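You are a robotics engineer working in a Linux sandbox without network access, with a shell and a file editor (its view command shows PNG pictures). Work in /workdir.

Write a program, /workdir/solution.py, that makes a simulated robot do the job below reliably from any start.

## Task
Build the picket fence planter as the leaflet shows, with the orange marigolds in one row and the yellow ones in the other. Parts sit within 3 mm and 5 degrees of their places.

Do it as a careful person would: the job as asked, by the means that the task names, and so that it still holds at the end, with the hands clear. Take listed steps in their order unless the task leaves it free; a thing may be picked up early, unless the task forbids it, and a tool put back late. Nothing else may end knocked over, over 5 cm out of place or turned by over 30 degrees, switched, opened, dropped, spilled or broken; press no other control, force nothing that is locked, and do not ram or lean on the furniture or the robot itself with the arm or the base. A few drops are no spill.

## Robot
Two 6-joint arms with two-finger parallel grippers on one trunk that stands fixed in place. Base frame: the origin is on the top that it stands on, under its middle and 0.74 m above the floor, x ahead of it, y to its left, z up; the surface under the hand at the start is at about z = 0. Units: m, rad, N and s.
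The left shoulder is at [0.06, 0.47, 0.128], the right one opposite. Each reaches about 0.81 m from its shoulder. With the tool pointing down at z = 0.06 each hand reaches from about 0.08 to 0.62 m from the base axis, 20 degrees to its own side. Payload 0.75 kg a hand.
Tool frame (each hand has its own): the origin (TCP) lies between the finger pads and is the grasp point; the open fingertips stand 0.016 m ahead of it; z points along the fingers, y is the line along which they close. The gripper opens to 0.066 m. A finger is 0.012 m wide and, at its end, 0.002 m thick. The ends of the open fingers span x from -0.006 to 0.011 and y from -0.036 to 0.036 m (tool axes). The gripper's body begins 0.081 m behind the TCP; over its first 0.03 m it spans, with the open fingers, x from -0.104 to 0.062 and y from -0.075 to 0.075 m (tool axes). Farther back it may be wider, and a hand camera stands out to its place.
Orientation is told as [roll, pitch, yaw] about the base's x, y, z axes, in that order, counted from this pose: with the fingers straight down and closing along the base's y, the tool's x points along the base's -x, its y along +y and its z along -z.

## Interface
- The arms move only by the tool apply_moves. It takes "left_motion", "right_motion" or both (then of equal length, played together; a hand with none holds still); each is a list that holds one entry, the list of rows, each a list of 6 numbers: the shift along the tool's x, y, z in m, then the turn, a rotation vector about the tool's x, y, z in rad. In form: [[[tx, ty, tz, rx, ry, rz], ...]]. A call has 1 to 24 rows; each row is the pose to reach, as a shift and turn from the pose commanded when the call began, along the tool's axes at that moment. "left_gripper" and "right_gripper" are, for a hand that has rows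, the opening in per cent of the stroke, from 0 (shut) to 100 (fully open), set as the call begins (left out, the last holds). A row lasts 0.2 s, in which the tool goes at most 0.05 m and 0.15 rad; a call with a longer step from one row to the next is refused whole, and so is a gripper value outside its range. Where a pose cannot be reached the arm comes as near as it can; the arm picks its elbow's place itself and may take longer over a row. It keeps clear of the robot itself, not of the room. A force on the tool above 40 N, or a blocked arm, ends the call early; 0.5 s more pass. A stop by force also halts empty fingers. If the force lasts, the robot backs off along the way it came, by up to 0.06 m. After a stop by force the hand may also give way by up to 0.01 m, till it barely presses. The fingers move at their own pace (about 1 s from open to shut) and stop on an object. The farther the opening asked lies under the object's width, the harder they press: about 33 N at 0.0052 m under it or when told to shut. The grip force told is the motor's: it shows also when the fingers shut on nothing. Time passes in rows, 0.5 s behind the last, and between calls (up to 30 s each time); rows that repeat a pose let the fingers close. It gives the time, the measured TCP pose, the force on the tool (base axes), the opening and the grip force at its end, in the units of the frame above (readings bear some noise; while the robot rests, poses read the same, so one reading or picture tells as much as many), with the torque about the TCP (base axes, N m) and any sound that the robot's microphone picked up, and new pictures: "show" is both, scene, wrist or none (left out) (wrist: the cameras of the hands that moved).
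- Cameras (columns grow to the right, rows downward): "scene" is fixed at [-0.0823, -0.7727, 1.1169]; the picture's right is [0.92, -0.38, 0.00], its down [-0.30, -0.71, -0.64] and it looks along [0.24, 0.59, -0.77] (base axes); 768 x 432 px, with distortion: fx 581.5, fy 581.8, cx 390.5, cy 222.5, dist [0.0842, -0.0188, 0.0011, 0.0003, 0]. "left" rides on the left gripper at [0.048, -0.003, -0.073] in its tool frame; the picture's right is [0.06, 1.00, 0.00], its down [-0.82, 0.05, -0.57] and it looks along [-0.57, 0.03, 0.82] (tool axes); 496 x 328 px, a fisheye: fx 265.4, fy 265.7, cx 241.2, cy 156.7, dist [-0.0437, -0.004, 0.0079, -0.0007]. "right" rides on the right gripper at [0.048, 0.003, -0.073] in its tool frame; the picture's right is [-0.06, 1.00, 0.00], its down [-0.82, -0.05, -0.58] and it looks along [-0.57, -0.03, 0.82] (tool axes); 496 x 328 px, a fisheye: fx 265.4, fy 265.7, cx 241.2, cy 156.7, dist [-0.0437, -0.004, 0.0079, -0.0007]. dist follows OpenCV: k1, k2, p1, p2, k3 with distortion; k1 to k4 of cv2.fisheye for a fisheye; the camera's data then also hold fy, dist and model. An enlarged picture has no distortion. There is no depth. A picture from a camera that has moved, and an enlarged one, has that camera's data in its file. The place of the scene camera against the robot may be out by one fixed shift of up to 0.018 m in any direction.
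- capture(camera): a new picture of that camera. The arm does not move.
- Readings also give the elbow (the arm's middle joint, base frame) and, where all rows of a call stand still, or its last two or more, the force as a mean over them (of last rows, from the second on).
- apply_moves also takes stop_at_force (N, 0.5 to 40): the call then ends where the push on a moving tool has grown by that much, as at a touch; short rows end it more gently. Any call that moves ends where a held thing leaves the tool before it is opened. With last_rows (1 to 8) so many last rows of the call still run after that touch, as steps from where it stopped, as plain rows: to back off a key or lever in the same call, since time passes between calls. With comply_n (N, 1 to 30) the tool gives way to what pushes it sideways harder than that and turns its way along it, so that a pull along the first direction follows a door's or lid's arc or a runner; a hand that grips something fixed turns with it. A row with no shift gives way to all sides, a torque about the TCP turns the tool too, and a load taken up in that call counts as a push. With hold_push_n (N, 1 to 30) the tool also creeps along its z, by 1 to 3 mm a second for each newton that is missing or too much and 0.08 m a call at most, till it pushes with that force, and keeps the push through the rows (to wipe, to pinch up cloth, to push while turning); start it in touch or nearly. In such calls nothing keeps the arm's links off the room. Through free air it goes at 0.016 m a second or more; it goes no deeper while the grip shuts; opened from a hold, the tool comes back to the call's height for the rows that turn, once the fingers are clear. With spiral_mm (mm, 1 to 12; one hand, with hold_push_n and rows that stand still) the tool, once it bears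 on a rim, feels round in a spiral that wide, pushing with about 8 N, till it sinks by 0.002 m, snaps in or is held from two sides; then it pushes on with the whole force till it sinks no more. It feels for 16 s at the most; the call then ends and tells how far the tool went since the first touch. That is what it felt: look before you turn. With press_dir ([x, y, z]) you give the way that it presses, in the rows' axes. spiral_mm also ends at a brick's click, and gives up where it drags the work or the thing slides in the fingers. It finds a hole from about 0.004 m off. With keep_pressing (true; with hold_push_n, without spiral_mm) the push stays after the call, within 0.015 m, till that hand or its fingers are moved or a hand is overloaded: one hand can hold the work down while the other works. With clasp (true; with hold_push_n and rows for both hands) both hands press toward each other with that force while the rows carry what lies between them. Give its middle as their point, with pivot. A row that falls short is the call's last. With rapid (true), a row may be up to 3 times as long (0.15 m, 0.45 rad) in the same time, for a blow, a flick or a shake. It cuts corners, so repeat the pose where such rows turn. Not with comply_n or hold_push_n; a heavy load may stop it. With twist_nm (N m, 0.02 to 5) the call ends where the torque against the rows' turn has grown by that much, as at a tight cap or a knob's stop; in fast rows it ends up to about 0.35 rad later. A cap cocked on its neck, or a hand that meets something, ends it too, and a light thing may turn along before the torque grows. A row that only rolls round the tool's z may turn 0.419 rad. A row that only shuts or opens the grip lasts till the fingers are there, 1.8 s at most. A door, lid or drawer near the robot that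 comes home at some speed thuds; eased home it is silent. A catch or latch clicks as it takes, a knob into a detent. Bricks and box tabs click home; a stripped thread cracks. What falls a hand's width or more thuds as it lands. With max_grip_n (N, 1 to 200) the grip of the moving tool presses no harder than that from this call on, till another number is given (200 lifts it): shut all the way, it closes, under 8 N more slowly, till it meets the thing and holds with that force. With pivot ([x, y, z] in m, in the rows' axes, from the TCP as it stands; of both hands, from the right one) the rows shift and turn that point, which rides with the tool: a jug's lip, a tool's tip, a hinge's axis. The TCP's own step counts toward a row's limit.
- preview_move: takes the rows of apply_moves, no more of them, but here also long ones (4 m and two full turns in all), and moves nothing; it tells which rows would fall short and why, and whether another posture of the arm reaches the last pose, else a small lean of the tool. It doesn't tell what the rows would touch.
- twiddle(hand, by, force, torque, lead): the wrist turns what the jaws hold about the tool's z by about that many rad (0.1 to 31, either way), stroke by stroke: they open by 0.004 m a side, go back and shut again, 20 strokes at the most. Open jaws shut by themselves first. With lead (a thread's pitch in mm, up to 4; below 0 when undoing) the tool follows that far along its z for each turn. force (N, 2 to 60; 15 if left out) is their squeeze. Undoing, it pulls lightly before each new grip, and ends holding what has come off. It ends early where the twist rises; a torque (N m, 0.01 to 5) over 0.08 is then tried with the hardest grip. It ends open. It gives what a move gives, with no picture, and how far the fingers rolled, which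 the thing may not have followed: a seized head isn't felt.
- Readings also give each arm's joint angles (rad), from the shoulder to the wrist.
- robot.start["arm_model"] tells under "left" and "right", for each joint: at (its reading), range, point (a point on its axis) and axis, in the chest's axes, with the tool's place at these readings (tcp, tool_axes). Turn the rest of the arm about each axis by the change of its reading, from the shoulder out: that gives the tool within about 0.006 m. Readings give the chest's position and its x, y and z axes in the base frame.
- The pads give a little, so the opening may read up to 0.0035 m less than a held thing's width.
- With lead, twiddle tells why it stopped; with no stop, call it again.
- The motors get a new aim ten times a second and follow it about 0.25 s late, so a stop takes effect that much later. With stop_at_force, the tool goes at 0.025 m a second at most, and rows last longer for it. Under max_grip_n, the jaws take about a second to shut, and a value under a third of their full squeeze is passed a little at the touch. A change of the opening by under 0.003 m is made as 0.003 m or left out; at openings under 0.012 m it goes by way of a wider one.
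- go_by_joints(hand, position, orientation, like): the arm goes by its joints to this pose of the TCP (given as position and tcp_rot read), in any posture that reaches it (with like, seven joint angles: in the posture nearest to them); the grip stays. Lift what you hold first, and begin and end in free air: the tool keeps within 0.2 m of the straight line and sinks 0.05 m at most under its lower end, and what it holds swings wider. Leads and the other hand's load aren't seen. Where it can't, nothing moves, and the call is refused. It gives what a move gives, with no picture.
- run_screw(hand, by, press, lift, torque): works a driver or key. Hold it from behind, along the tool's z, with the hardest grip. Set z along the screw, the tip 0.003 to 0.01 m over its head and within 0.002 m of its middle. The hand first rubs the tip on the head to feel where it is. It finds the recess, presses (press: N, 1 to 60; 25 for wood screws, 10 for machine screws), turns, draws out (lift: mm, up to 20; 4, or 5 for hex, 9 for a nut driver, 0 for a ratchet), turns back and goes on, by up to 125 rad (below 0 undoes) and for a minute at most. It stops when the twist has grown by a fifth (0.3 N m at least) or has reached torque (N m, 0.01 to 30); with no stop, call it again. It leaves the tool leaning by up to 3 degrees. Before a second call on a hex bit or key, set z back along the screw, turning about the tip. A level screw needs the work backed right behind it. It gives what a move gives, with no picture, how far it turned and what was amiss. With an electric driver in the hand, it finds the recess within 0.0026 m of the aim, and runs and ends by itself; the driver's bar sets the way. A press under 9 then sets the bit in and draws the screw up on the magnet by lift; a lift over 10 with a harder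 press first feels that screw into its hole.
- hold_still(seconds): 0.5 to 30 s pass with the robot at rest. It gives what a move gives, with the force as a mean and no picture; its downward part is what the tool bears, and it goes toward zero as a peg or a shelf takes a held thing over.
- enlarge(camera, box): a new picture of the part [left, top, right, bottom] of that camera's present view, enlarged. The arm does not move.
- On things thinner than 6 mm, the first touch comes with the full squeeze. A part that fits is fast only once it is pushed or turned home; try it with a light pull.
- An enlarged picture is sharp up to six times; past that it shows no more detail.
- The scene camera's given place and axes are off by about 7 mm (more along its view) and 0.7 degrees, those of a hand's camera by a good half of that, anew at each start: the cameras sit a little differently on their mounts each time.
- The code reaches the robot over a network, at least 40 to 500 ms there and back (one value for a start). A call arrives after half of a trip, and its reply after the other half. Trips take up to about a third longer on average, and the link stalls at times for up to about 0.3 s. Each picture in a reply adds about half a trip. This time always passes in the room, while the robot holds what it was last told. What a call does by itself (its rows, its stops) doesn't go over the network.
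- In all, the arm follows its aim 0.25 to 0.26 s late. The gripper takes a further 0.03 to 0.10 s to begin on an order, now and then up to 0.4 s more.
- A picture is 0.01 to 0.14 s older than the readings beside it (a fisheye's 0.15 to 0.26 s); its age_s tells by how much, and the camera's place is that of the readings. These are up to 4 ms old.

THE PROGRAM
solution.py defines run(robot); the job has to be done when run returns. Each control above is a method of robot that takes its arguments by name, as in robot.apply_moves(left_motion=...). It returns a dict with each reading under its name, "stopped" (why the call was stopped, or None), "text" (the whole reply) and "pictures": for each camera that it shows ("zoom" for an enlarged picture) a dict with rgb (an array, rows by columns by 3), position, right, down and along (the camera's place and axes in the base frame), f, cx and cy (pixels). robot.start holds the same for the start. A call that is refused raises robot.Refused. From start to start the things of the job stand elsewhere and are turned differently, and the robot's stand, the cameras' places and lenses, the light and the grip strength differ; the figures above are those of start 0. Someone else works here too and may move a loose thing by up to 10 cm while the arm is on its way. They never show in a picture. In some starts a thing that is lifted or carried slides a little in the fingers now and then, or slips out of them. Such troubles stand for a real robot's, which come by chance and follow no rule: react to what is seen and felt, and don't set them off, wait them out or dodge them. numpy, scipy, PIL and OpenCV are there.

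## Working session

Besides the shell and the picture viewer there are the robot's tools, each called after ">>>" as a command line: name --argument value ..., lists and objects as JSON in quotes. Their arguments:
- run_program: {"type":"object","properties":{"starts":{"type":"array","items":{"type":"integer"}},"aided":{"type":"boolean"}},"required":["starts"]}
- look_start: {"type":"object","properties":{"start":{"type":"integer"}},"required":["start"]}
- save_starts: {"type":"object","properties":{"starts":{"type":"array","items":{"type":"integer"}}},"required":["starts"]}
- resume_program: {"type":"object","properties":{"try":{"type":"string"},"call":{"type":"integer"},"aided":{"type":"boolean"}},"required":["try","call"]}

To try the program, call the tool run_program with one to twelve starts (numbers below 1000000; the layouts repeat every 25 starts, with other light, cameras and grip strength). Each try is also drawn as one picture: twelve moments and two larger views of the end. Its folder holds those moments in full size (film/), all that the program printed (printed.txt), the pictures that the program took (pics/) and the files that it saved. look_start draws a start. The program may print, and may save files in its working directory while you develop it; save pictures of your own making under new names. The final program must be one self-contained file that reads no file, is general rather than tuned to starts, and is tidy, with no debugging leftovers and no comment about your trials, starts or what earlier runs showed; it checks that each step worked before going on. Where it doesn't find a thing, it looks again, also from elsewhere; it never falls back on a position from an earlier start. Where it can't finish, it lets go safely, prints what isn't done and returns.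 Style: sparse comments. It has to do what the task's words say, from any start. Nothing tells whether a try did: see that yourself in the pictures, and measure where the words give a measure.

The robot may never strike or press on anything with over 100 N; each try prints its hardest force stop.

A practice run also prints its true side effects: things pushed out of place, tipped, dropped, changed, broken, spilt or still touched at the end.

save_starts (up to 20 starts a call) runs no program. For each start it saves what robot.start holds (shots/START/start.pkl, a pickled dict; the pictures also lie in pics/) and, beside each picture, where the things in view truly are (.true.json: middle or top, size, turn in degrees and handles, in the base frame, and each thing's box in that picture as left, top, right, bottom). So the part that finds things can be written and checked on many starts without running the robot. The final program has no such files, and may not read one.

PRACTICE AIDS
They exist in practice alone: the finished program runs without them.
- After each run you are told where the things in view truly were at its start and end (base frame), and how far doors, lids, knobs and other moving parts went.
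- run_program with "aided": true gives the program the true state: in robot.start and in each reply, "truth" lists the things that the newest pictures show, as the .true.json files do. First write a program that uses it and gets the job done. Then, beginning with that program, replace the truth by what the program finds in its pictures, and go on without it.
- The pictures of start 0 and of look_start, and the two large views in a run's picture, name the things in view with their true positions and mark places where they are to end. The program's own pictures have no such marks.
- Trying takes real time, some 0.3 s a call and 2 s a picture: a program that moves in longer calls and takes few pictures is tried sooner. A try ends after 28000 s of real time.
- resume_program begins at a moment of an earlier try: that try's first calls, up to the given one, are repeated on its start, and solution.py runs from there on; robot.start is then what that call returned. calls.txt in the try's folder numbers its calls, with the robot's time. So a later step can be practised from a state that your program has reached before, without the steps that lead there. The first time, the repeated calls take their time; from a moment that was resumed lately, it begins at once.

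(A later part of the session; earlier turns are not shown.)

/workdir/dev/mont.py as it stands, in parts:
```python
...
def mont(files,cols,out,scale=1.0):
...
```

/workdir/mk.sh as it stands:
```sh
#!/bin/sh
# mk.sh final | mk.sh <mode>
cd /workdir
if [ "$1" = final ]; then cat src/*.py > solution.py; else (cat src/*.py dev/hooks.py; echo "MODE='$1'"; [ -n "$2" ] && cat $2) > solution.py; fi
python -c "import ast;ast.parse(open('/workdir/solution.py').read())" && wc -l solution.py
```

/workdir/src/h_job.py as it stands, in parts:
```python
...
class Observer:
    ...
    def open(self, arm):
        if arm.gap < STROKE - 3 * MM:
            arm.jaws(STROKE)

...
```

>>> run_program --starts '[120,121,122,123,124,125,126,127,128,129,130,131]'

```text
start 120: the program ran to its end; ended at 1262 s after 739 calls; force stops 0; side effects: none; picture: runs/026_start120/film.png
truly, at the start (base frame, m): planter base middle [0.282, -0.049, 0.035], turned -94.0 degrees; stem block middle [0.175, -0.05, 0.018], turned -90.0 degrees; long fence panel middle [0.332, 0.277, 0.043], turned -77.0 degrees; long fence panel middle [0.386, 0.29, 0.043], turned -77.0 degrees; short fence panel middle [0.372, -0.326, 0.043], turned -69.0 degrees; short fence panel middle [0.424, -0.306, 0.043], turned -69.0 degrees; plastic marigold middle [0.229, 0.293, 0.011], turned -1.0 degrees; plastic marigold middle [0.176, 0.269, 0.01], turned 32.0 degrees; plastic marigold middle [0.055, 0.205, 0.012], turned 77.0 degrees; plastic marigold middle [0.097, -0.27, 0.01], turned 48.0 degrees; plastic marigold middle [0.036, -0.115, 0.011], turned 71.0 degrees; plastic marigold middle [0.399, -0.145, 0.01], turned -1.0 degrees; flower stand middle [0.198, 0.101, 0.02],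 turned -3.0 degrees; long panel holder middle [0.359, 0.283, 0.01], turned -77.0 degrees; flower stand middle [0.207, -0.239, 0.02], turned 5.0 degrees; leaflet middle [0.573, 0.041, 0.133], turned -95.0 degrees
truly, at the end (base frame, m): planter base middle [0.282, -0.05, 0.035], turned -94.0 degrees; stem block middle [0.282, -0.049, 0.03], turned -94.0 degrees; long fence panel middle [0.325, -0.053, 0.047], turned 86.0 degrees; long fence panel middle [0.24, -0.047, 0.047], turned -94.0 degrees; short fence panel middle [0.289, 0.038, 0.047], turned 176.0 degrees; short fence panel middle [0.276, -0.136, 0.047], turned 176.0 degrees; plastic marigold middle [0.266, 0.012, 0.067], turned -60.0 degrees; plastic marigold middle [0.301, -0.011, 0.082], turned -22.0 degrees; plastic marigold middle [0.26, -0.084, 0.067], turned 50.0 degrees; plastic marigold middle [0.296, -0.063, 0.082], turned -152.0 degrees; plastic marigold middle [0.267, -0.034, 0.067], turned 127.0 degrees; plastic marigold middle [0.295, -0.11, 0.082], turned -142.0 degrees; short panel holder middle [0.4, -0.315, 0.01], turned -68.0 degrees; long panel holder middle [0.359, 0.283, 0.01], turned -77.0 degrees; flower stand middle [0.207, -0.239, 0.02], turned 5.0 degrees; stock carton middle [0.62, -0.57, 0.055], turned -93.0 degrees

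start 121: the program ran to its end; ended at 1642 s after 872 calls; force stops 0; side effects: none; picture: runs/026_start121/film.png
truly, at the start (base frame, m): planter base middle [0.406, -0.017, 0.035], turned 178.0 degrees; stem block middle [0.228, -0.029, 0.018], turned -82.0 degrees; long fence panel middle [0.295, 0.325, 0.043], turned -79.0 degrees; long fence panel middle [0.35, 0.336, 0.043], turned -79.0 degrees; short fence panel middle [0.373, -0.307, 0.043], turned -90.0 degrees; short fence panel middle [0.429, -0.307, 0.043], turned -90.0 degrees; plastic marigold middle [0.483, 0.238, 0.011], turned -141.0 degrees; plastic marigold middle [0.267, 0.089, 0.01], turned 110.0 degrees; plastic marigold middle [0.42, 0.142, 0.011], turned -8.0 degrees; plastic marigold middle [0.132, -0.063, 0.011], turned -156.0 degrees; plastic marigold middle [0.454, -0.151, 0.011], turned 43.0 degrees; plastic marigold middle [0.181, -0.278, 0.01], turned 13.0 degrees; flower stand middle [0.295, -0.165, 0.02], turned 0.0 degrees; long panel holder middle [0.323, 0.33, 0.01], turned -79.0 degrees; flower stand middle [0.271, 0.163, 0.02], turned 3.0 degrees; leaflet middle [0.658, -0.007, 0.133], turned -90.0 degrees
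truly, at the end (base frame, m): planter base middle [0.407, -0.017, 0.035], turned 179.0 degrees; stem block middle [0.407, -0.017, 0.03], turned -1.0 degrees; long fence panel middle [0.406, -0.06, 0.047], turned -1.0 degrees; long fence panel middle [0.407, 0.024, 0.047], turned -1.0 degrees; short fence panel middle [0.495, -0.019, 0.047], turned -91.0 degrees; short fence panel middle [0.321, -0.015, 0.047], turned 89.0 degrees; plastic marigold middle [0.443, -0.034, 0.067], turned 119.0 degrees; plastic marigold middle [0.423, 0.0, 0.082], turned -127.0 degrees; plastic marigold middle [0.393, -0.033, 0.067], turned 104.0 degrees; plastic marigold middle [0.368, 0.001, 0.082], turned 107.0 degrees; plastic marigold middle [0.346, -0.031, 0.067], turned 62.0 degrees; plastic marigold middle [0.468, -0.001, 0.082], turned 143.0 degrees; long panel holder middle [0.325, 0.331, 0.01], turned -79.0 degrees; short panel holder middle [0.405, -0.307, 0.01], turned -90.0 degrees; flower stand middle [0.271, 0.163, 0.02], turned 3.0 degrees; flower stand middle [0.295, -0.165, 0.02], turned 0.0 degrees

start 122: the program ran to its end; ended at 1385 s after 823 calls; force stops 0; side effects: none; picture: runs/026_start122/film.png
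truly, at the start (base frame, m): planter base middle [0.359, -0.012, 0.035], turned -100.0 degrees; stem block middle [0.231, 0.001, 0.018], turned -93.0 degrees; long fence panel middle [0.404, 0.318, 0.043], turned -65.0 degrees; long fence panel middle [0.454, 0.342, 0.043], turned -65.0 degrees; short fence panel middle [0.322, -0.28, 0.043], turned -90.0 degrees; short fence panel middle [0.378, -0.28, 0.043], turned -90.0 degrees; plastic marigold middle [0.453, 0.178, 0.012], turned 67.0 degrees; plastic marigold middle [0.268, 0.342, 0.01], turned -162.0 degrees; plastic marigold middle [0.103, 0.229, 0.011], turned -40.0 degrees; plastic marigold middle [0.216, -0.325, 0.011], turned -125.0 degrees; plastic marigold middle [0.11, -0.053, 0.011], turned 109.0 degrees; plastic marigold middle [0.482, -0.288, 0.011], turned -14.0 degrees; flower stand middle [0.295, 0.165, 0.02], turned 0.0 degrees; flower stand middle [0.295, -0.165, 0.02], turned 0.0 degrees; long panel holder middle [0.429, 0.33, 0.01], turned -65.0 degrees; short panel holder middle [0.35, -0.28, 0.01], turned -90.0 degrees
truly, at the end (base frame, m): planter base middle [0.36, -0.011, 0.035], turned -100.0 degrees; stem block middle [0.361, -0.01, 0.03], turned 80.0 degrees; long fence panel middle [0.401, -0.019, 0.047], turned 80.0 degrees; long fence panel middle [0.318, -0.004, 0.047], turned -100.0 degrees; short fence panel middle [0.374, 0.075, 0.047], turned 170.0 degrees; short fence panel middle [0.344, -0.096, 0.047], turned 170.0 degrees; plastic marigold middle [0.338, -0.046, 0.067], turned 40.0 degrees; plastic marigold middle [0.385, 0.021, 0.082], turned 86.0 degrees; plastic marigold middle [0.344, 0.007, 0.067], turned 117.0 degrees; plastic marigold middle [0.376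, -0.027, 0.082], turned 84.0 degrees; plastic marigold middle [0.352, 0.053, 0.067], turned -10.0 degrees; plastic marigold middle [0.365, -0.077, 0.082], turned -144.0 degrees; long panel holder middle [0.429, 0.33, 0.01], turned -65.0 degrees; short panel holder middle [0.355, -0.28, 0.01], turned -90.0 degrees; flower stand middle [0.295, 0.165, 0.02], turned 0.0 degrees; flower stand middle [0.295, -0.165, 0.02], turned 0.0 degrees
Setback: the left arm finds no way

start 123: the program ran to its end; ended at 1402 s after 862 calls; force stops 0; side effects: none; picture: runs/026_start123/film.png
truly, at the start (base frame, m): planter base middle [0.438, -0.046, 0.035], turned 179.0 degrees; stem block middle [0.215, -0.068, 0.018], turned -21.0 degrees; long fence panel middle [0.403, 0.334, 0.043], turned -51.0 degrees; long fence panel middle [0.446, 0.369, 0.043], turned -51.0 degrees; short fence panel middle [0.234, -0.269, 0.043], turned -97.0 degrees; short fence panel middle [0.29, -0.276, 0.043], turned -97.0 degrees; plastic marigold middle [0.279, 0.062, 0.011], turned -60.0 degrees; plastic marigold middle [0.184, 0.274, 0.011], turned -129.0 degrees; plastic marigold middle [0.251, 0.17, 0.051], turned 56.0 degrees; plastic marigold middle [0.442, -0.189, 0.01], turned -172.0 degrees; plastic marigold middle [0.435, -0.258, 0.011], turned -10.0 degrees; plastic marigold middle [0.435, -0.406, 0.011], turned -44.0 degrees; flower stand middle [0.306, 0.172, 0.02], turned -3.0 degrees; flower stand middle [0.295, -0.165, 0.02], turned 0.0 degrees; long panel holder middle [0.425, 0.351, 0.01], turned -51.0 degrees; short panel holder middle [0.262, -0.272, 0.01], turned -97.0 degrees
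truly, at the end (base frame, m): planter base middle [0.44, -0.045, 0.035], turned 178.0 degrees; stem block middle [0.441, -0.044, 0.03], turned -2.0 degrees; long fence panel middle [0.439, -0.087, 0.047], turned 178.0 degrees; long fence panel middle [0.441, -0.004, 0.047], turned -2.0 degrees; short fence panel middle [0.353, -0.043, 0.047], turned -92.0 degrees; short fence panel middle [0.527, -0.047, 0.047], turned -92.0 degrees; plastic marigold middle [0.502, -0.03, 0.067], turned -6.0 degrees; plastic marigold middle [0.481, -0.062, 0.082], turned -19.0 degrees; plastic marigold middle [0.452, -0.029, 0.067], turned -81.0 degrees; plastic marigold middle [0.375, -0.059, 0.082], turned 13.0 degrees; plastic marigold middle [0.406, -0.025, 0.067], turned 61.0 degrees; plastic marigold middle [0.425, -0.061, 0.082], turned 179.0 degrees; long panel holder middle [0.423, 0.351, 0.01], turned -51.0 degrees; short panel holder middle [0.265, -0.273, 0.01], turned -97.0 degrees; flower stand middle [0.306, 0.172, 0.02], turned -3.0 degrees; flower stand middle [0.295, -0.165, 0.02], turned 0.0 degrees
Setback: the long panel does not go in

start 124: the program ran to its end; ended at 1523 s after 798 calls; force stops 0; side effects: none; picture: runs/026_start124/film.png
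truly, at the start (base frame, m): planter base middle [0.329, -0.146, 0.035], turned 134.0 degrees; stem block middle [0.164, -0.139, 0.018], turned -82.0 degrees; long fence panel middle [0.341, 0.184, 0.043], turned -58.0 degrees; long fence panel middle [0.389, 0.214, 0.043], turned -58.0 degrees; short fence panel middle [0.218, -0.419, 0.043], turned -102.0 degrees; short fence panel middle [0.273, -0.431, 0.043], turned -102.0 degrees; plastic marigold middle [0.198, 0.247, 0.011], turned -129.0 degrees; plastic marigold middle [0.381, 0.091, 0.018], turned -36.0 degrees; plastic marigold middle [0.132, 0.118, 0.012], turned 150.0 degrees; plastic marigold middle [0.054, -0.166, 0.011], turned -14.0 degrees; plastic marigold middle [0.481, -0.457, 0.011], turned -108.0 degrees; plastic marigold middle [0.052, -0.263, 0.011], turned 152.0 degrees; long panel holder middle [0.365, 0.199, 0.01], turned -58.0 degrees; flower stand middle [0.245, -0.315, 0.02], turned 0.0 degrees; flower stand middle [0.245, 0.015, 0.02], turned 0.0 degrees; leaflet middle [0.565, -0.152, 0.133], turned -87.0 degrees
truly, at the end (base frame, m): planter base middle [0.331, -0.147, 0.035], turned 134.0 degrees; stem block middle [0.332, -0.147, 0.03], turned 134.0 degrees; long fence panel middle [0.301, -0.176, 0.047], turned -46.0 degrees; long fence panel middle [0.361, -0.118, 0.047], turned -46.0 degrees; short fence panel middle [0.391, -0.209, 0.047], turned -137.0 degrees; short fence panel middle [0.271, -0.083, 0.047], turned -136.0 degrees; plastic marigold middle [0.343, -0.186, 0.067], turned 75.0 degrees; plastic marigold middle [0.316, -0.107, 0.082], turned 98.0 degrees; plastic marigold middle [0.278, -0.114, 0.067], turned 60.0 degrees; plastic marigold middle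 [0.39, -0.181, 0.082], turned 151.0 degrees; plastic marigold middle [0.313, -0.15, 0.067], turned 137.0 degrees; plastic marigold middle [0.352, -0.142, 0.082], turned 168.0 degrees; short panel holder middle [0.25, -0.426, 0.01], turned -102.0 degrees; flower stand middle [0.245, -0.315, 0.02], turned 0.0 degrees; long panel holder middle [0.365, 0.199, 0.01], turned -58.0 degrees; stock carton middle [0.62, -0.67, 0.055], turned -93.0 degrees

start 125: the program ran to its end; ended at 1512 s after 862 calls; force stops 0; side effects: none; picture: runs/026_start125/film.png
truly, at the start (base frame, m): planter base middle [0.284, -0.042, 0.035], turned -86.0 degrees; stem block middle [0.423, -0.112, 0.018], turned -125.0 degrees; long fence panel middle [0.17, 0.284, 0.043], turned -78.0 degrees; long fence panel middle [0.225, 0.295, 0.043], turned -78.0 degrees; short fence panel middle [0.302, -0.362, 0.043], turned -99.0 degrees; short fence panel middle [0.357, -0.371, 0.043], turned -99.0 degrees; plastic marigold middle [0.435, 0.203, 0.012], turned -24.0 degrees; plastic marigold middle [0.333, 0.331, 0.01], turned 48.0 degrees; plastic marigold middle [0.425, -0.005, 0.011], turned 156.0 degrees; plastic marigold middle [0.157, -0.287, 0.011], turned -119.0 degrees; plastic marigold middle [0.103, -0.039, 0.011], turned -169.0 degrees; plastic marigold middle [0.402, -0.249, 0.01], turned 142.0 degrees; flower stand middle [0.245, -0.215, 0.02], turned 0.0 degrees; flower stand middle [0.245, 0.115, 0.02], turned 0.0 degrees; long panel holder middle [0.197, 0.29, 0.01], turned -78.0 degrees; short panel holder middle [0.33, -0.366, 0.01], turned -99.0 degrees
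truly, at the end (base frame, m): planter base middle [0.286, -0.045, 0.035], turned -86.0 degrees; stem block middle [0.287, -0.045, 0.03], turned 94.0 degrees; long fence panel middle [0.245, -0.048, 0.047], turned -86.0 degrees; long fence panel middle [0.328, -0.042, 0.047], turned -86.0 degrees; short fence panel middle [0.293, -0.132, 0.047], turned -176.0 degrees; short fence panel middle [0.28, 0.042, 0.047], turned 4.0 degrees; plastic marigold middle [0.267, 0.018, 0.067], turned 2.0 degrees; plastic marigold middle [0.301, -0.004, 0.082], turned -24.0 degrees; plastic marigold middle [0.271, -0.085, 0.067], turned 63.0 degrees; plastic marigold middle [0.308, -0.109, 0.082], turned -166.0 degrees; plastic marigold middle [0.27, -0.032, 0.067], turned 114.0 degrees; plastic marigold middle [0.304, -0.059, 0.082], turned 94.0 degrees; short panel holder middle [0.331, -0.366, 0.01], turned -100.0 degrees; long panel holder middle [0.198, 0.29, 0.01], turned -78.0 degrees; flower stand middle [0.245, -0.215, 0.02], turned 0.0 degrees; stock carton middle [0.62, -0.57, 0.055], turned -93.0 degrees

start 126: the program ran to its end; ended at 1561 s after 931 calls; force stops 0; side effects: none; picture: runs/026_start126/film.png
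truly, at the start (base frame, m): planter base middle [0.454, -0.055, 0.035], turned 44.0 degrees; stem block middle [0.233, -0.079, 0.018], turned -15.0 degrees; long fence panel middle [0.47, 0.277, 0.043], turned -66.0 degrees; long fence panel middle [0.521, 0.299, 0.043], turned -66.0 degrees; short fence panel middle [0.354, -0.359, 0.043], turned -98.0 degrees; short fence panel middle [0.409, -0.366, 0.043], turned -98.0 degrees; plastic marigold middle [0.12, 0.051, 0.011], turned 158.0 degrees; plastic marigold middle [0.251, 0.038, 0.01], turned 67.0 degrees; plastic marigold middle [0.471, 0.111, 0.033], turned -98.0 degrees; plastic marigold middle [0.508, -0.231, 0.01], turned -163.0 degrees; plastic marigold middle [0.517, -0.285, 0.011], turned 23.0 degrees; plastic marigold middle [0.159, -0.212, 0.011], turned 57.0 degrees; flower stand middle [0.345, -0.215, 0.02], turned 0.0 degrees; flower stand middle [0.345, 0.115, 0.02], turned 0.0 degrees; short panel holder middle [0.382, -0.362, 0.01], turned -98.0 degrees; long panel holder middle [0.495, 0.288, 0.01], turned -66.0 degrees
truly, at the end (base frame, m): planter base middle [0.458, -0.052, 0.035], turned 43.0 degrees; stem block middle [0.459, -0.052, 0.03], turned 43.0 degrees; long fence panel middle [0.43, -0.022, 0.047], turned -137.0 degrees; long fence panel middle [0.486, -0.082, 0.047], turned -137.0 degrees; short fence panel middle [0.394, -0.111, 0.047], turned -47.0 degrees; short fence panel middle [0.521, 0.007, 0.047], turned 133.0 degrees; plastic marigold middle [0.492, 0.001, 0.067], turned -20.0 degrees; plastic marigold middle [0.463, -0.071, 0.082], turned 40.0 degrees; plastic marigold middle [0.422, -0.065, 0.067], turned 27.0 degrees; plastic marigold middle [0.423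, -0.109, 0.082], turned 68.0 degrees; plastic marigold middle [0.459, -0.031, 0.067], turned 67.0 degrees; plastic marigold middle [0.496, -0.041, 0.082], turned -170.0 degrees; short panel holder middle [0.385, -0.362, 0.01], turned -98.0 degrees; flower stand middle [0.345, -0.215, 0.02], turned 0.0 degrees; long panel holder middle [0.496, 0.288, 0.01], turned -66.0 degrees; flower stand middle [0.345, 0.115, 0.02], turned 0.0 degrees
Setback: the stem block does not go in

start 127: the program ran to its end; ended at 1376 s after 835 calls; force stops 0; side effects: none; picture: runs/026_start127/film.png
truly, at the start (base frame, m): planter base middle [0.398, -0.065, 0.035], turned 131.0 degrees; stem block middle [0.09, -0.106, 0.018], turned -166.0 degrees; long fence panel middle [0.322, 0.26, 0.043], turned -90.0 degrees; long fence panel middle [0.378, 0.26, 0.043], turned -90.0 degrees; short fence panel middle [0.34, -0.324, 0.043], turned -89.0 degrees; short fence panel middle [0.396, -0.323, 0.043], turned -89.0 degrees; plastic marigold middle [0.145, 0.214, 0.011], turned -11.0 degrees; plastic marigold middle [0.191, 0.013, 0.01], turned -22.0 degrees; plastic marigold middle [0.478, 0.218, 0.011], turned -71.0 degrees; plastic marigold middle [0.274, -0.145, 0.01], turned 154.0 degrees; plastic marigold middle [0.471, -0.433, 0.011], turned -78.0 degrees; plastic marigold middle [0.527, -0.133, 0.01], turned 152.0 degrees; flower stand middle [0.295, 0.115, 0.02], turned 0.0 degrees; flower stand middle [0.295, -0.215, 0.02], turned 0.0 degrees; long panel holder middle [0.35, 0.26, 0.01], turned -90.0 degrees; short panel holder middle [0.368, -0.324, 0.01], turned -89.0 degrees
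truly, at the end (base frame, m): planter base middle [0.401, -0.063, 0.035], turned 132.0 degrees; stem block middle [0.402, -0.063, 0.03], turned 132.0 degrees; long fence panel middle [0.432, -0.036, 0.047], turned -48.0 degrees; long fence panel middle [0.37, -0.091, 0.047], turned 132.0 degrees; short fence panel middle [0.343, 0.002, 0.047], turned 42.0 degrees; short fence panel middle [0.459, -0.128, 0.047], turned 41.0 degrees; plastic marigold middle [0.35, -0.029, 0.067], turned 80.0 degrees; plastic marigold middle [0.459, -0.1, 0.082], turned -74.0 degrees; plastic marigold middle [0.383, -0.066, 0.067], turned 86.0 degrees; plastic marigold middle [0.424, -0.064, 0.082], turned -166.0 degrees; plastic marigold middle [0.411, -0.103, 0.067], turned 92.0 degrees; plastic marigold middle [0.393, -0.025, 0.082], turned 119.0 degrees; short panel holder middle [0.37, -0.323, 0.01], turned -89.0 degrees; long panel holder middle [0.351, 0.26, 0.01], turned -90.0 degrees; flower stand middle [0.295, -0.215, 0.02], turned 0.0 degrees; stock carton middle [0.67, -0.57, 0.055], turned -93.0 degrees

start 128: the program ran to its end; ended at 1601 s after 872 calls; force stops 0; side effects: none; picture: runs/026_start128/film.png
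truly, at the start (base frame, m): planter base middle [0.4, -0.05, 0.035], turned -90.0 degrees; stem block middle [0.293, -0.055, 0.018], turned -83.0 degrees; long fence panel middle [0.283, 0.291, 0.043], turned -105.0 degrees; long fence panel middle [0.337, 0.277, 0.043], turned -105.0 degrees; short fence panel middle [0.347, -0.367, 0.043], turned -89.0 degrees; short fence panel middle [0.403, -0.366, 0.043], turned -89.0 degrees; plastic marigold middle [0.19, -0.085, 0.012], turned -53.0 degrees; plastic marigold middle [0.6, 0.205, 0.011], turned -45.0 degrees; plastic marigold middle [0.476, -0.1, 0.018], turned 86.0 degrees; plastic marigold middle [0.237, -0.327, 0.011], turned 170.0 degrees; plastic marigold middle [0.459, -0.344, 0.02], turned 113.0 degrees; plastic marigold middle [0.408, -0.108, 0.023], turned -175.0 degrees; flower stand middle [0.371, -0.2, 0.02], turned -5.0 degrees; flower stand middle [0.345, 0.115, 0.02], turned 0.0 degrees; short panel holder middle [0.375, -0.367, 0.01], turned -89.0 degrees; long panel holder middle [0.31, 0.284, 0.01], turned -105.0 degrees
truly, at the end (base frame, m): planter base middle [0.404, -0.054, 0.035], turned -90.0 degrees; stem block middle [0.404, -0.055, 0.03], turned 90.0 degrees; long fence panel middle [0.362, -0.054, 0.047], turned 89.0 degrees; long fence panel middle [0.446, -0.055, 0.047], turned -90.0 degrees; short fence panel middle [0.404, 0.033, 0.047], turned 179.0 degrees; short fence panel middle [0.404, -0.141, 0.047], turned 0.0 degrees; plastic marigold middle [0.388, 0.006, 0.067], turned 61.0 degrees; plastic marigold middle [0.42, -0.12, 0.082], turned 57.0 degrees; plastic marigold middle [0.386, -0.095, 0.067], turned 104.0 degrees; plastic marigold middle [0.422, -0.069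, 0.082], turned 91.0 degrees; plastic marigold middle [0.385, -0.042, 0.067], turned 95.0 degrees; plastic marigold middle [0.419, -0.019, 0.082], turned -112.0 degrees; short panel holder middle [0.378, -0.367, 0.01], turned -88.0 degrees; long panel holder middle [0.311, 0.284, 0.01], turned -105.0 degrees; flower stand middle [0.371, -0.2, 0.02], turned -5.0 degrees; flower stand middle [0.345, 0.115, 0.02], turned 0.0 degrees

start 129: the program ran to its end; ended at 1236 s after 777 calls; force stops 0; side effects: none; picture: runs/026_start129/film.png
truly, at the start (base frame, m): planter base middle [0.389, -0.158, 0.035], turned -86.0 degrees; stem block middle [0.239, -0.129, 0.018], turned -107.0 degrees; long fence panel middle [0.336, 0.177, 0.043], turned -126.0 degrees; long fence panel middle [0.381, 0.144, 0.043], turned -126.0 degrees; short fence panel middle [0.457, -0.431, 0.043], turned -79.0 degrees; short fence panel middle [0.511, -0.42, 0.043], turned -79.0 degrees; plastic marigold middle [0.493, 0.048, 0.011], turned 119.0 degrees; plastic marigold middle [0.528, -0.227, 0.011], turned 21.0 degrees; plastic marigold middle [0.548, -0.103, 0.012], turned -163.0 degrees; plastic marigold middle [0.093, -0.221, 0.011], turned -12.0 degrees; plastic marigold middle [0.509, -0.325, 0.011], turned -129.0 degrees; plastic marigold middle [0.241, -0.5, 0.01], turned 69.0 degrees; flower stand middle [0.345, 0.015, 0.02], turned 0.0 degrees; long panel holder middle [0.359, 0.161, 0.01], turned -126.0 degrees; flower stand middle [0.345, -0.315, 0.02], turned 0.0 degrees; short panel holder middle [0.484, -0.426, 0.01], turned -79.0 degrees
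truly, at the end (base frame, m): planter base middle [0.391, -0.157, 0.035], turned -85.0 degrees; stem block middle [0.391, -0.157, 0.03], turned 95.0 degrees; long fence panel middle [0.349, -0.161, 0.047], turned 95.0 degrees; long fence panel middle [0.433, -0.153, 0.047], turned -85.0 degrees; short fence panel middle [0.384, -0.07, 0.047], turned 5.0 degrees; short fence panel middle [0.397, -0.244, 0.047], turned 5.0 degrees; plastic marigold middle [0.366, -0.094, 0.067], turned 23.0 degrees; plastic marigold middle [0.406, -0.115, 0.082], turned 74.0 degrees; plastic marigold middle [0.374, -0.147, 0.067], turned 139.0 degrees; plastic marigold middle [0.41, -0.17, 0.082], turned 118.0 degrees; plastic marigold middle [0.375, -0.194, 0.067], turned 84.0 degrees; plastic marigold middle [0.412, -0.215, 0.082], turned 61.0 degrees; flower stand middle [0.345, -0.315, 0.02], turned 0.0 degrees; short panel holder middle [0.487, -0.425, 0.01], turned -78.0 degrees; long panel holder middle [0.359, 0.161, 0.01], turned -126.0 degrees

start 130: the program ran to its end; ended at 2343 s after 1475 calls; force stops 0; side effects: none; picture: runs/026_start130/film.png
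truly, at the start (base frame, m): planter base middle [0.298, -0.054, 0.035], turned -77.0 degrees; stem block middle [0.141, -0.027, 0.018], turned -71.0 degrees; long fence panel middle [0.272, 0.26, 0.043], turned -90.0 degrees; long fence panel middle [0.328, 0.26, 0.043], turned -90.0 degrees; short fence panel middle [0.268, -0.367, 0.043], turned -88.0 degrees; short fence panel middle [0.324, -0.365, 0.043], turned -88.0 degrees; plastic marigold middle [0.205, 0.188, 0.011], turned 152.0 degrees; plastic marigold middle [0.391, 0.169, 0.011], turned 146.0 degrees; plastic marigold middle [0.126, 0.213, 0.011], turned 105.0 degrees; plastic marigold middle [0.449, -0.122, 0.011], turned 6.0 degrees; plastic marigold middle [0.337, -0.451, 0.011], turned 39.0 degrees; plastic marigold middle [0.062, -0.229, 0.01], turned -12.0 degrees; flower stand middle [0.245, 0.115, 0.02], turned 0.0 degrees; flower stand middle [0.245, -0.215, 0.02], turned 0.0 degrees; long panel holder middle [0.3, 0.26, 0.01], turned -90.0 degrees; short panel holder middle [0.296, -0.366, 0.01], turned -88.0 degrees
truly, at the end (base frame, m): planter base middle [0.306, -0.064, 0.035], turned -74.0 degrees; stem block middle [0.309, -0.063, 0.034], turned 106.0 degrees; long fence panel middle [0.265, -0.076, 0.047], turned -75.0 degrees; long fence panel middle [0.346, -0.053, 0.047], turned 105.0 degrees; short fence panel middle [0.283, 0.02, 0.047], turned -164.0 degrees; short fence panel middle [0.329, -0.148, 0.047], turned 16.0 degrees; plastic marigold middle [0.389, -0.486, 0.011], turned -89.0 degrees; plastic marigold middle [0.338, -0.065, 0.081], turned 88.0 degrees; plastic marigold middle [0.309, -0.103, 0.066], turned 107.0 degrees; plastic marigold middle [0.352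, -0.113, 0.081], turned -165.0 degrees; plastic marigold middle [0.295, -0.052, 0.066], turned 124.0 degrees; plastic marigold middle [0.325, -0.017, 0.081], turned 141.0 degrees; short panel holder middle [0.302, -0.365, 0.01], turned -88.0 degrees; long panel holder middle [0.301, 0.26, 0.01], turned -90.0 degrees; flower stand middle [0.245, -0.215, 0.02], turned 0.0 degrees; stock carton middle [0.62, -0.57, 0.055], turned -93.0 degrees
Setback: the stem block is not seen in the hand
Setback: the long panel does not go in
Setback: the left arm cannot reach on
Setback: the yellow marigold does not sit in its place
Setback: there is no way to take the yellow marigold
Setback: the yellow marigold is not where it was
Setback: there is no way to take the yellow marigold
Setback: the yellow marigold is not where it was
Setback: the yellow marigold does not go in
Setback: the yellow marigold does not go in
Setback: the yellow marigold does not go in
Setback: the yellow marigold does not go in
Setback: the yellow marigold does not go in
Setback: the yellow marigold does not go in
Setback: the yellow marigold does not go in
Setback: the yellow marigold does not go in
Setback: the yellow marigold does not go in
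Setback: the yellow marigold does not go in
Setback: the yellow marigold does not go in
Setback: the yellow marigold does not go in
Not done: still to be put in: yellow marigold

start 131: the program ran to its end; ended at 1490 s after 825 calls; force stops 0; side effects: none; picture: runs/026_start131/film.png
truly, at the start (base frame, m): planter base middle [0.438, -0.058, 0.035], turned 7.0 degrees; stem block middle [0.285, -0.036, 0.018], turned 87.0 degrees; long fence panel middle [0.418, 0.267, 0.043], turned -70.0 degrees; long fence panel middle [0.47, 0.286, 0.043], turned -70.0 degrees; short fence panel middle [0.369, -0.318, 0.043], turned -116.0 degrees; short fence panel middle [0.42, -0.343, 0.043], turned -116.0 degrees; plastic marigold middle [0.24, 0.223, 0.012], turned 141.0 degrees; plastic marigold middle [0.135, -0.021, 0.01], turned 16.0 degrees; plastic marigold middle [0.513, 0.06, 0.011], turned 175.0 degrees; plastic marigold middle [0.526, -0.173, 0.011], turned 7.0 degrees; plastic marigold middle [0.125, -0.222, 0.011], turned -129.0 degrees; plastic marigold middle [0.55, -0.332, 0.01], turned 102.0 degrees; flower stand middle [0.345, 0.115, 0.02], turned 0.0 degrees; flower stand middle [0.345, -0.215, 0.02], turned 0.0 degrees; long panel holder middle [0.444, 0.277, 0.01], turned -70.0 degrees; short panel holder middle [0.394, -0.33, 0.01], turned -116.0 degrees
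truly, at the end (base frame, m): planter base middle [0.44, -0.058, 0.035], turned 6.0 degrees; stem block middle [0.44, -0.057, 0.03], turned 6.0 degrees; long fence panel middle [0.445, -0.099, 0.047], turned -174.0 degrees; long fence panel middle [0.435, -0.016, 0.047], turned 6.0 degrees; short fence panel middle [0.353, -0.067, 0.047], turned -83.0 degrees; short fence panel middle [0.526, -0.047, 0.047], turned -83.0 degrees; plastic marigold middle [0.503, -0.034, 0.067], turned 18.0 degrees; plastic marigold middle [0.429, -0.078, 0.082], turned -8.0 degrees; plastic marigold middle [0.453, -0.04, 0.067], turned 38.0 degrees; plastic marigold middle [0.383, -0.081, 0.082], turned 91.0 degrees; plastic marigold middle [0.403, -0.045, 0.067], turned 76.0 degrees; plastic marigold middle [0.482, -0.069, 0.082], turned 171.0 degrees; short panel holder middle [0.396, -0.331, 0.01], turned -116.0 degrees; long panel holder middle [0.444, 0.277, 0.01], turned -70.0 degrees; flower stand middle [0.345, -0.215, 0.02], turned 0.0 degrees; flower stand middle [0.345, 0.115, 0.02], turned 0.0 degrees
Setback: the short panel is not seen in the hand
```

```bash
cd /workdir; ls runs/026_start130; ls runs/026_start130/pics | wc -l; head -c 600 runs/026_start130/calls.txt; ls runs/026_start130/pics | sed -n '1,4p;200,204p'
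```

```text
calls.txt
film
film.png
pics
printed.txt
solution.py
460
1 2.7 s apply_moves
2 5.6 s apply_moves
3 5.8 s enlarge
4 6.2 s enlarge
5 7.6 s apply_moves
6 7.8 s capture
7 9.7 s apply_moves
8 9.9 s capture
9 13.3 s apply_moves
10 13.5 s capture
11 16.7 s apply_moves
12 16.9 s capture
13 19.8 s apply_moves
14 20.0 s capture
15 22.0 s apply_moves
16 22.2 s capture
17 24.0 s apply_moves
18 24.3 s capture
19 26.1 s apply_moves
20 26.3 s capture
21 29.7 s apply_moves
22 29.9 s capture
23 32.1 s apply_moves
24 32.3 s capture
25 35.0 s apply_moves
26 36.6 s apply_moves
27 36.9 s capture
28 38.6 s apply_moves
29 38.8 s capture
30 42.2 s apply_moves
31 42.4 s cap000_left.json
000_left.png
000_right.json
000_right.png
225_zoom.png
253_zoom.json
253_zoom.png
257_zoom.json
257_zoom.png
```

View /workdir/runs/026_start130/film.png

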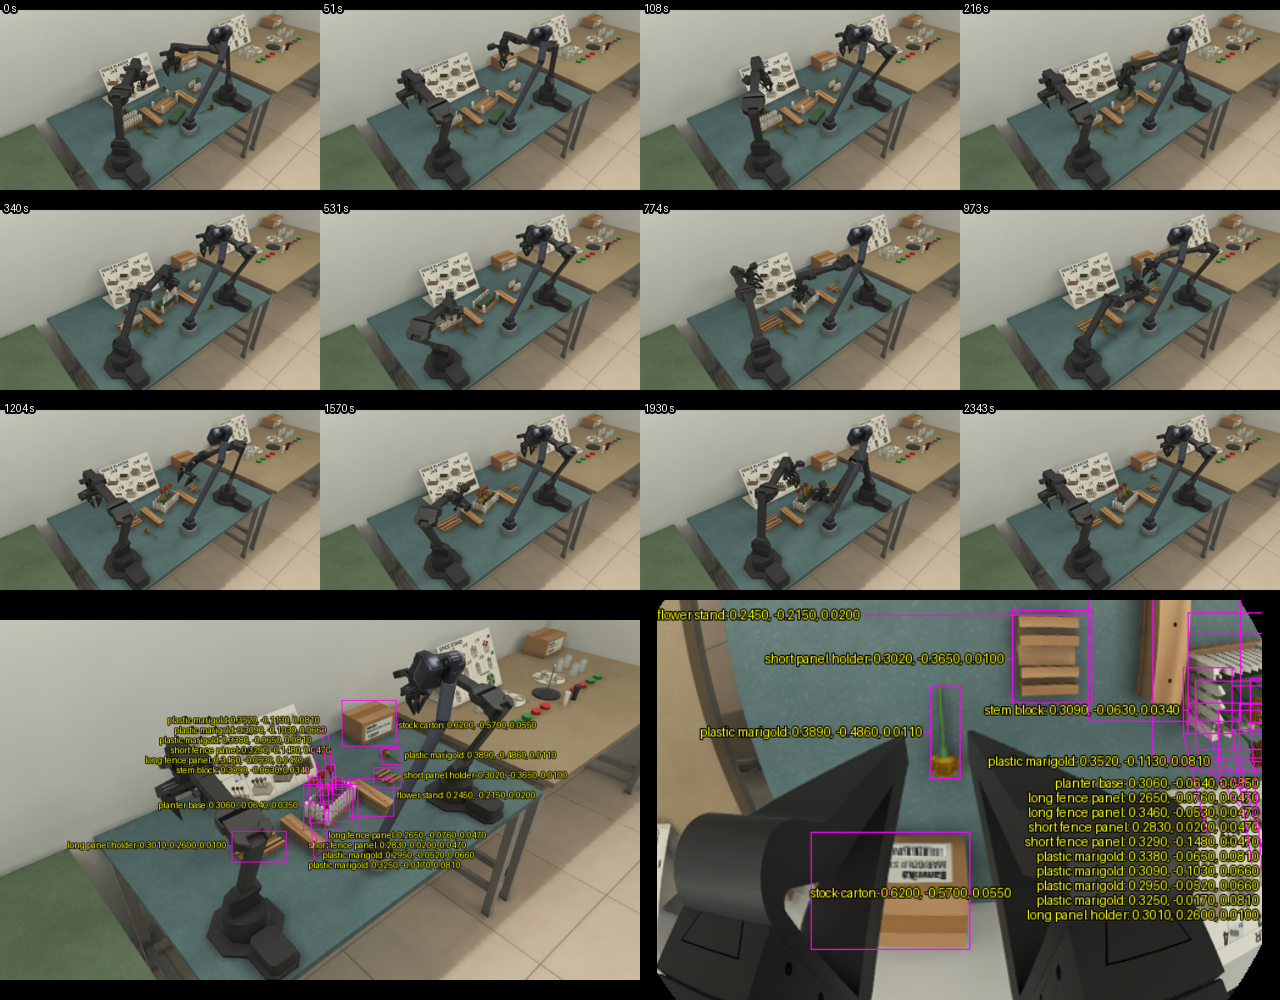

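```bash
cd /workdir && cat dev/mont.py; awk '$2>1130 && $2<1420 && $4!="apply_moves"{printf "%s:%d%s ", $1,$2,substr($4,1,1)}' runs/026_start130/calls.txt; ls runs/026_start130/pics/*.png | sed 's/.*\///; s/_.*//' | sort -n | awk '$1>640 && $1<900' | tr '\n' ' '; ls runs/026_start130/film
```

```text
import cv2,sys,numpy as np
def mont(files,cols,out,scale=1.0):
    ims=[cv2.imread(f) if isinstance(f,str) else f for f in files]
    h=max(i.shape[0] for i in ims);w=max(i.shape[1] for i in ims)
    rows=(len(ims)+cols-1)//cols
    M=np.zeros((rows*h,cols*w,3),np.uint8)
    for k,i in enumerate(ims):
        r,c=divmod(k,cols); M[r*h:r*h+i.shape[0],c*w:c*w+i.shape[1]]=i
        if isinstance(files[k],str): cv2.putText(M,files[k][-28:],(c*w+3,r*h+14),0,0.45,(0,255,255),1)
    if scale!=1: M=cv2.resize(M,None,fx=scale,fy=scale,interpolation=cv2.INTER_AREA if scale<1 else cv2.INTER_CUBIC)
    cv2.imwrite(out,M)
if __name__=='__main__':
    mont(sys.argv[4:],int(sys.argv[2]),sys.argv[1],float(sys.argv[3]))
654:1162e 656:1166e 662:1171e 683:1197e 685:1203e 687:1211e 689:1216e 692:1225e 712:1256e 714:1259e 720:1265e 734:1284e 736:1289e 738:1295e 740:1300e 743:1309e 763:1341e 765:1346e 771:1352e 794:1380e 796:1385e 798:1390e 800:1393e 802:1399c 804:1402c 806:1408c 808:1412c 650 652 658 679 682 684 686 689 710 712 718 739 742 744 746 749 769 771 777 792 794 796 798 801 822 824 830 853 855 857 859 861 863 866 868 872 874 876 878 880 882 884 886 888 890 893 895 897 899 00_0s.png
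01_51s.png
02_108s.png
03_216s.png
04_340s.png
05_531s.png
06_774s.png
07_973s.png
08_1204s.png
09_1570s.png
10_1930s.png
11_2343s.png
```

```bash
cd /workdir && cat > dev/pv.py <<'EOF'
import sys,glob,cv2,os
from mont import mont
d,t0,t1=sys.argv[1],float(sys.argv[2]),float(sys.argv[3]);S=int(sys.argv[4]) if len(sys.argv)>4 else 300
d='/workdir/runs/'+d
C=[l.split() for l in open(d+'/calls.txt')];C=[c for c in C if c[3] in('enlarge','capture')]
P=sorted((f for f in glob.glob(d+'/pics/*.png') if not os.path.basename(f).startswith('000')),key=lambda f:int(os.path.basename(f).split('_')[0]))
print(len(C),len(P));I=[]
for c,f in zip(C,P):
    if t0<=float(c[1])<=t1:
        i=cv2.imread(f);i=cv2.resize(i,(S,int(S*i.shape[0]/i.shape[1])),interpolation=cv2.INTER_AREA);cv2.putText(i,'c%s %ss'%(c[0],c[1]),(3,14),0,.45,(0,255,255),1);I.append(i)
mont(I,1500//S,'/workdir/pics/pv.png')
EOF
cd dev && python pv.py 026_start130 1255 1395 300
```

```text
227 227
```

View /workdir/pics/pv.png

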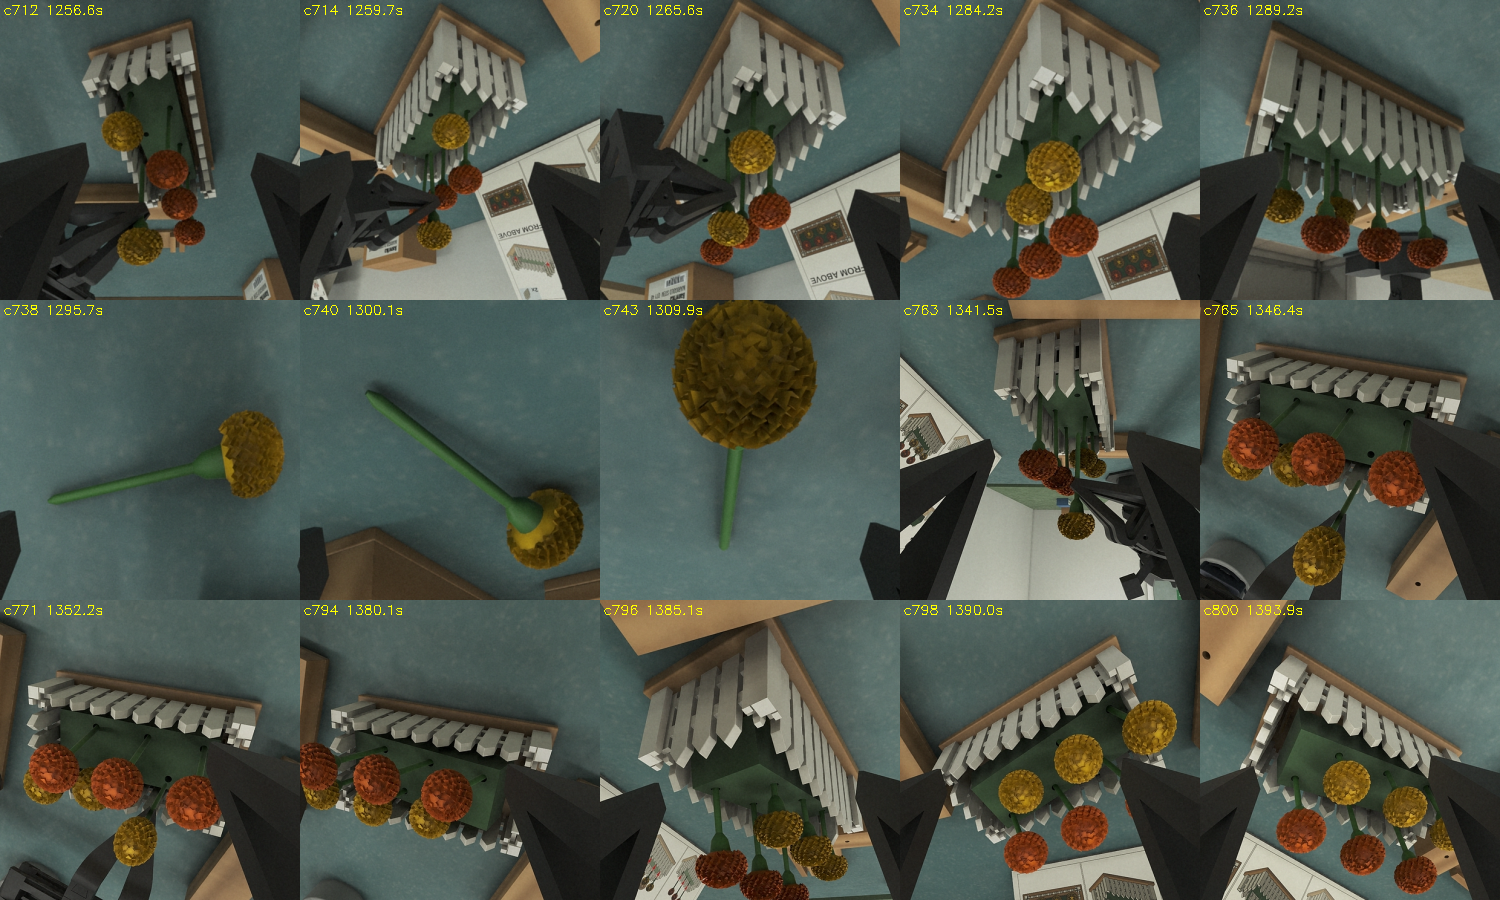

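```bash
cd /workdir && awk '$1>=758 && $1<=795{printf "%s:%.1f%s ", $1,$2-p,($4=="apply_moves"?"":"P")} {p=$2}' runs/026_start130/calls.txt; echo; awk '$1>=708 && $1<=735{printf "%s:%.1f%s ", $1,$2-p,($4=="apply_moves"?"":"P")} {p=$2}' runs/026_start130/calls.txt; echo; cat runs/026_start130/printed.txt | head -5; cd dev; python pv.py 026_start130 1341 1381 750
```

```text
758:5.7 759:1.1 760:1.0 761:1.5 762:5.1 763:0.2P 764:4.7 765:0.2P 766:1.5 767:0.9 768:0.9 769:1.2 770:1.1 771:0.2P 772:1.1 773:0.9 774:0.9 775:1.0 776:0.9 777:0.9 778:0.9 779:0.9 780:1.0 781:0.9 782:0.9 783:1.1 784:1.1 785:0.9 786:1.1 787:1.3 788:1.2 789:1.1 790:1.2 791:1.4 792:5.6 793:1.3 794:0.3P 795:4.8 
708:0.9 709:0.9 710:1.5 711:3.9 712:0.2P 713:2.9 714:0.2P 715:1.4 716:1.1 717:1.0 718:1.1 719:1.1 720:0.2P 721:1.2 722:0.9 723:0.9 724:1.1 725:1.1 726:0.9 727:1.1 728:1.4 729:1.1 730:1.1 731:1.1 732:1.1 733:5.4 734:0.2P 735:4.8 
Setback: the stem block is not seen in the hand
Setback: the long panel does not go in
Setback: the left arm cannot reach on
Setback: the yellow marigold does not sit in its place
Setback: there is no way to take the yellow marigold
227 227
```

View /workdir/pics/pv.png

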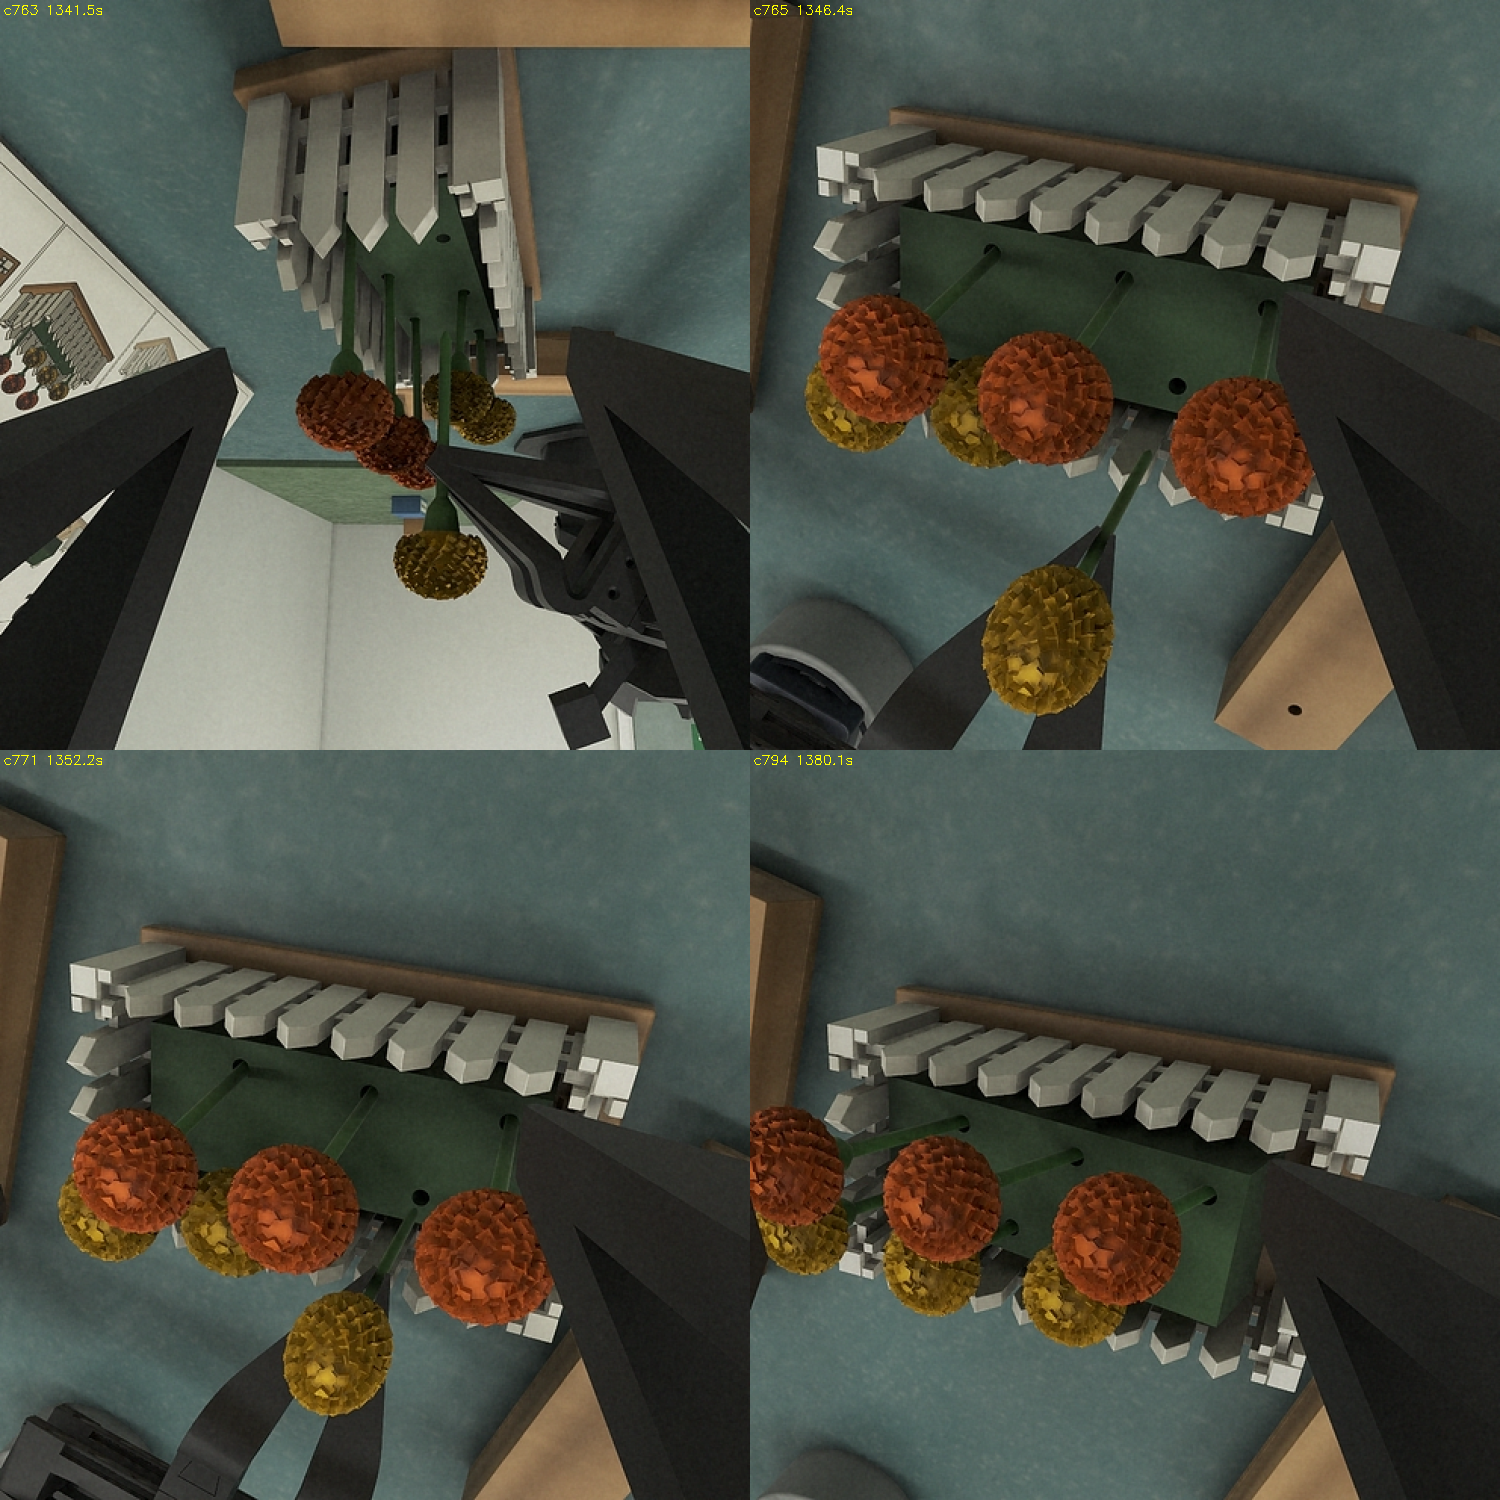

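```bash
cd /workdir && cat > dev/peek.py <<'EOF'
def run(robot):
    s=robot.start
    for a in ('left','right'): print(a,s[a+'_position'],s[a+'_tcp_rot'],s[a+'_finger_gap'],s[a+'_wrist_force'])
    robot.enlarge(camera='right',box=[100,0,400,300]); robot.enlarge(camera='left',box=[100,0,400,300])
EOF
cp dev/peek.py solution.py
```

```text
(no output)
```

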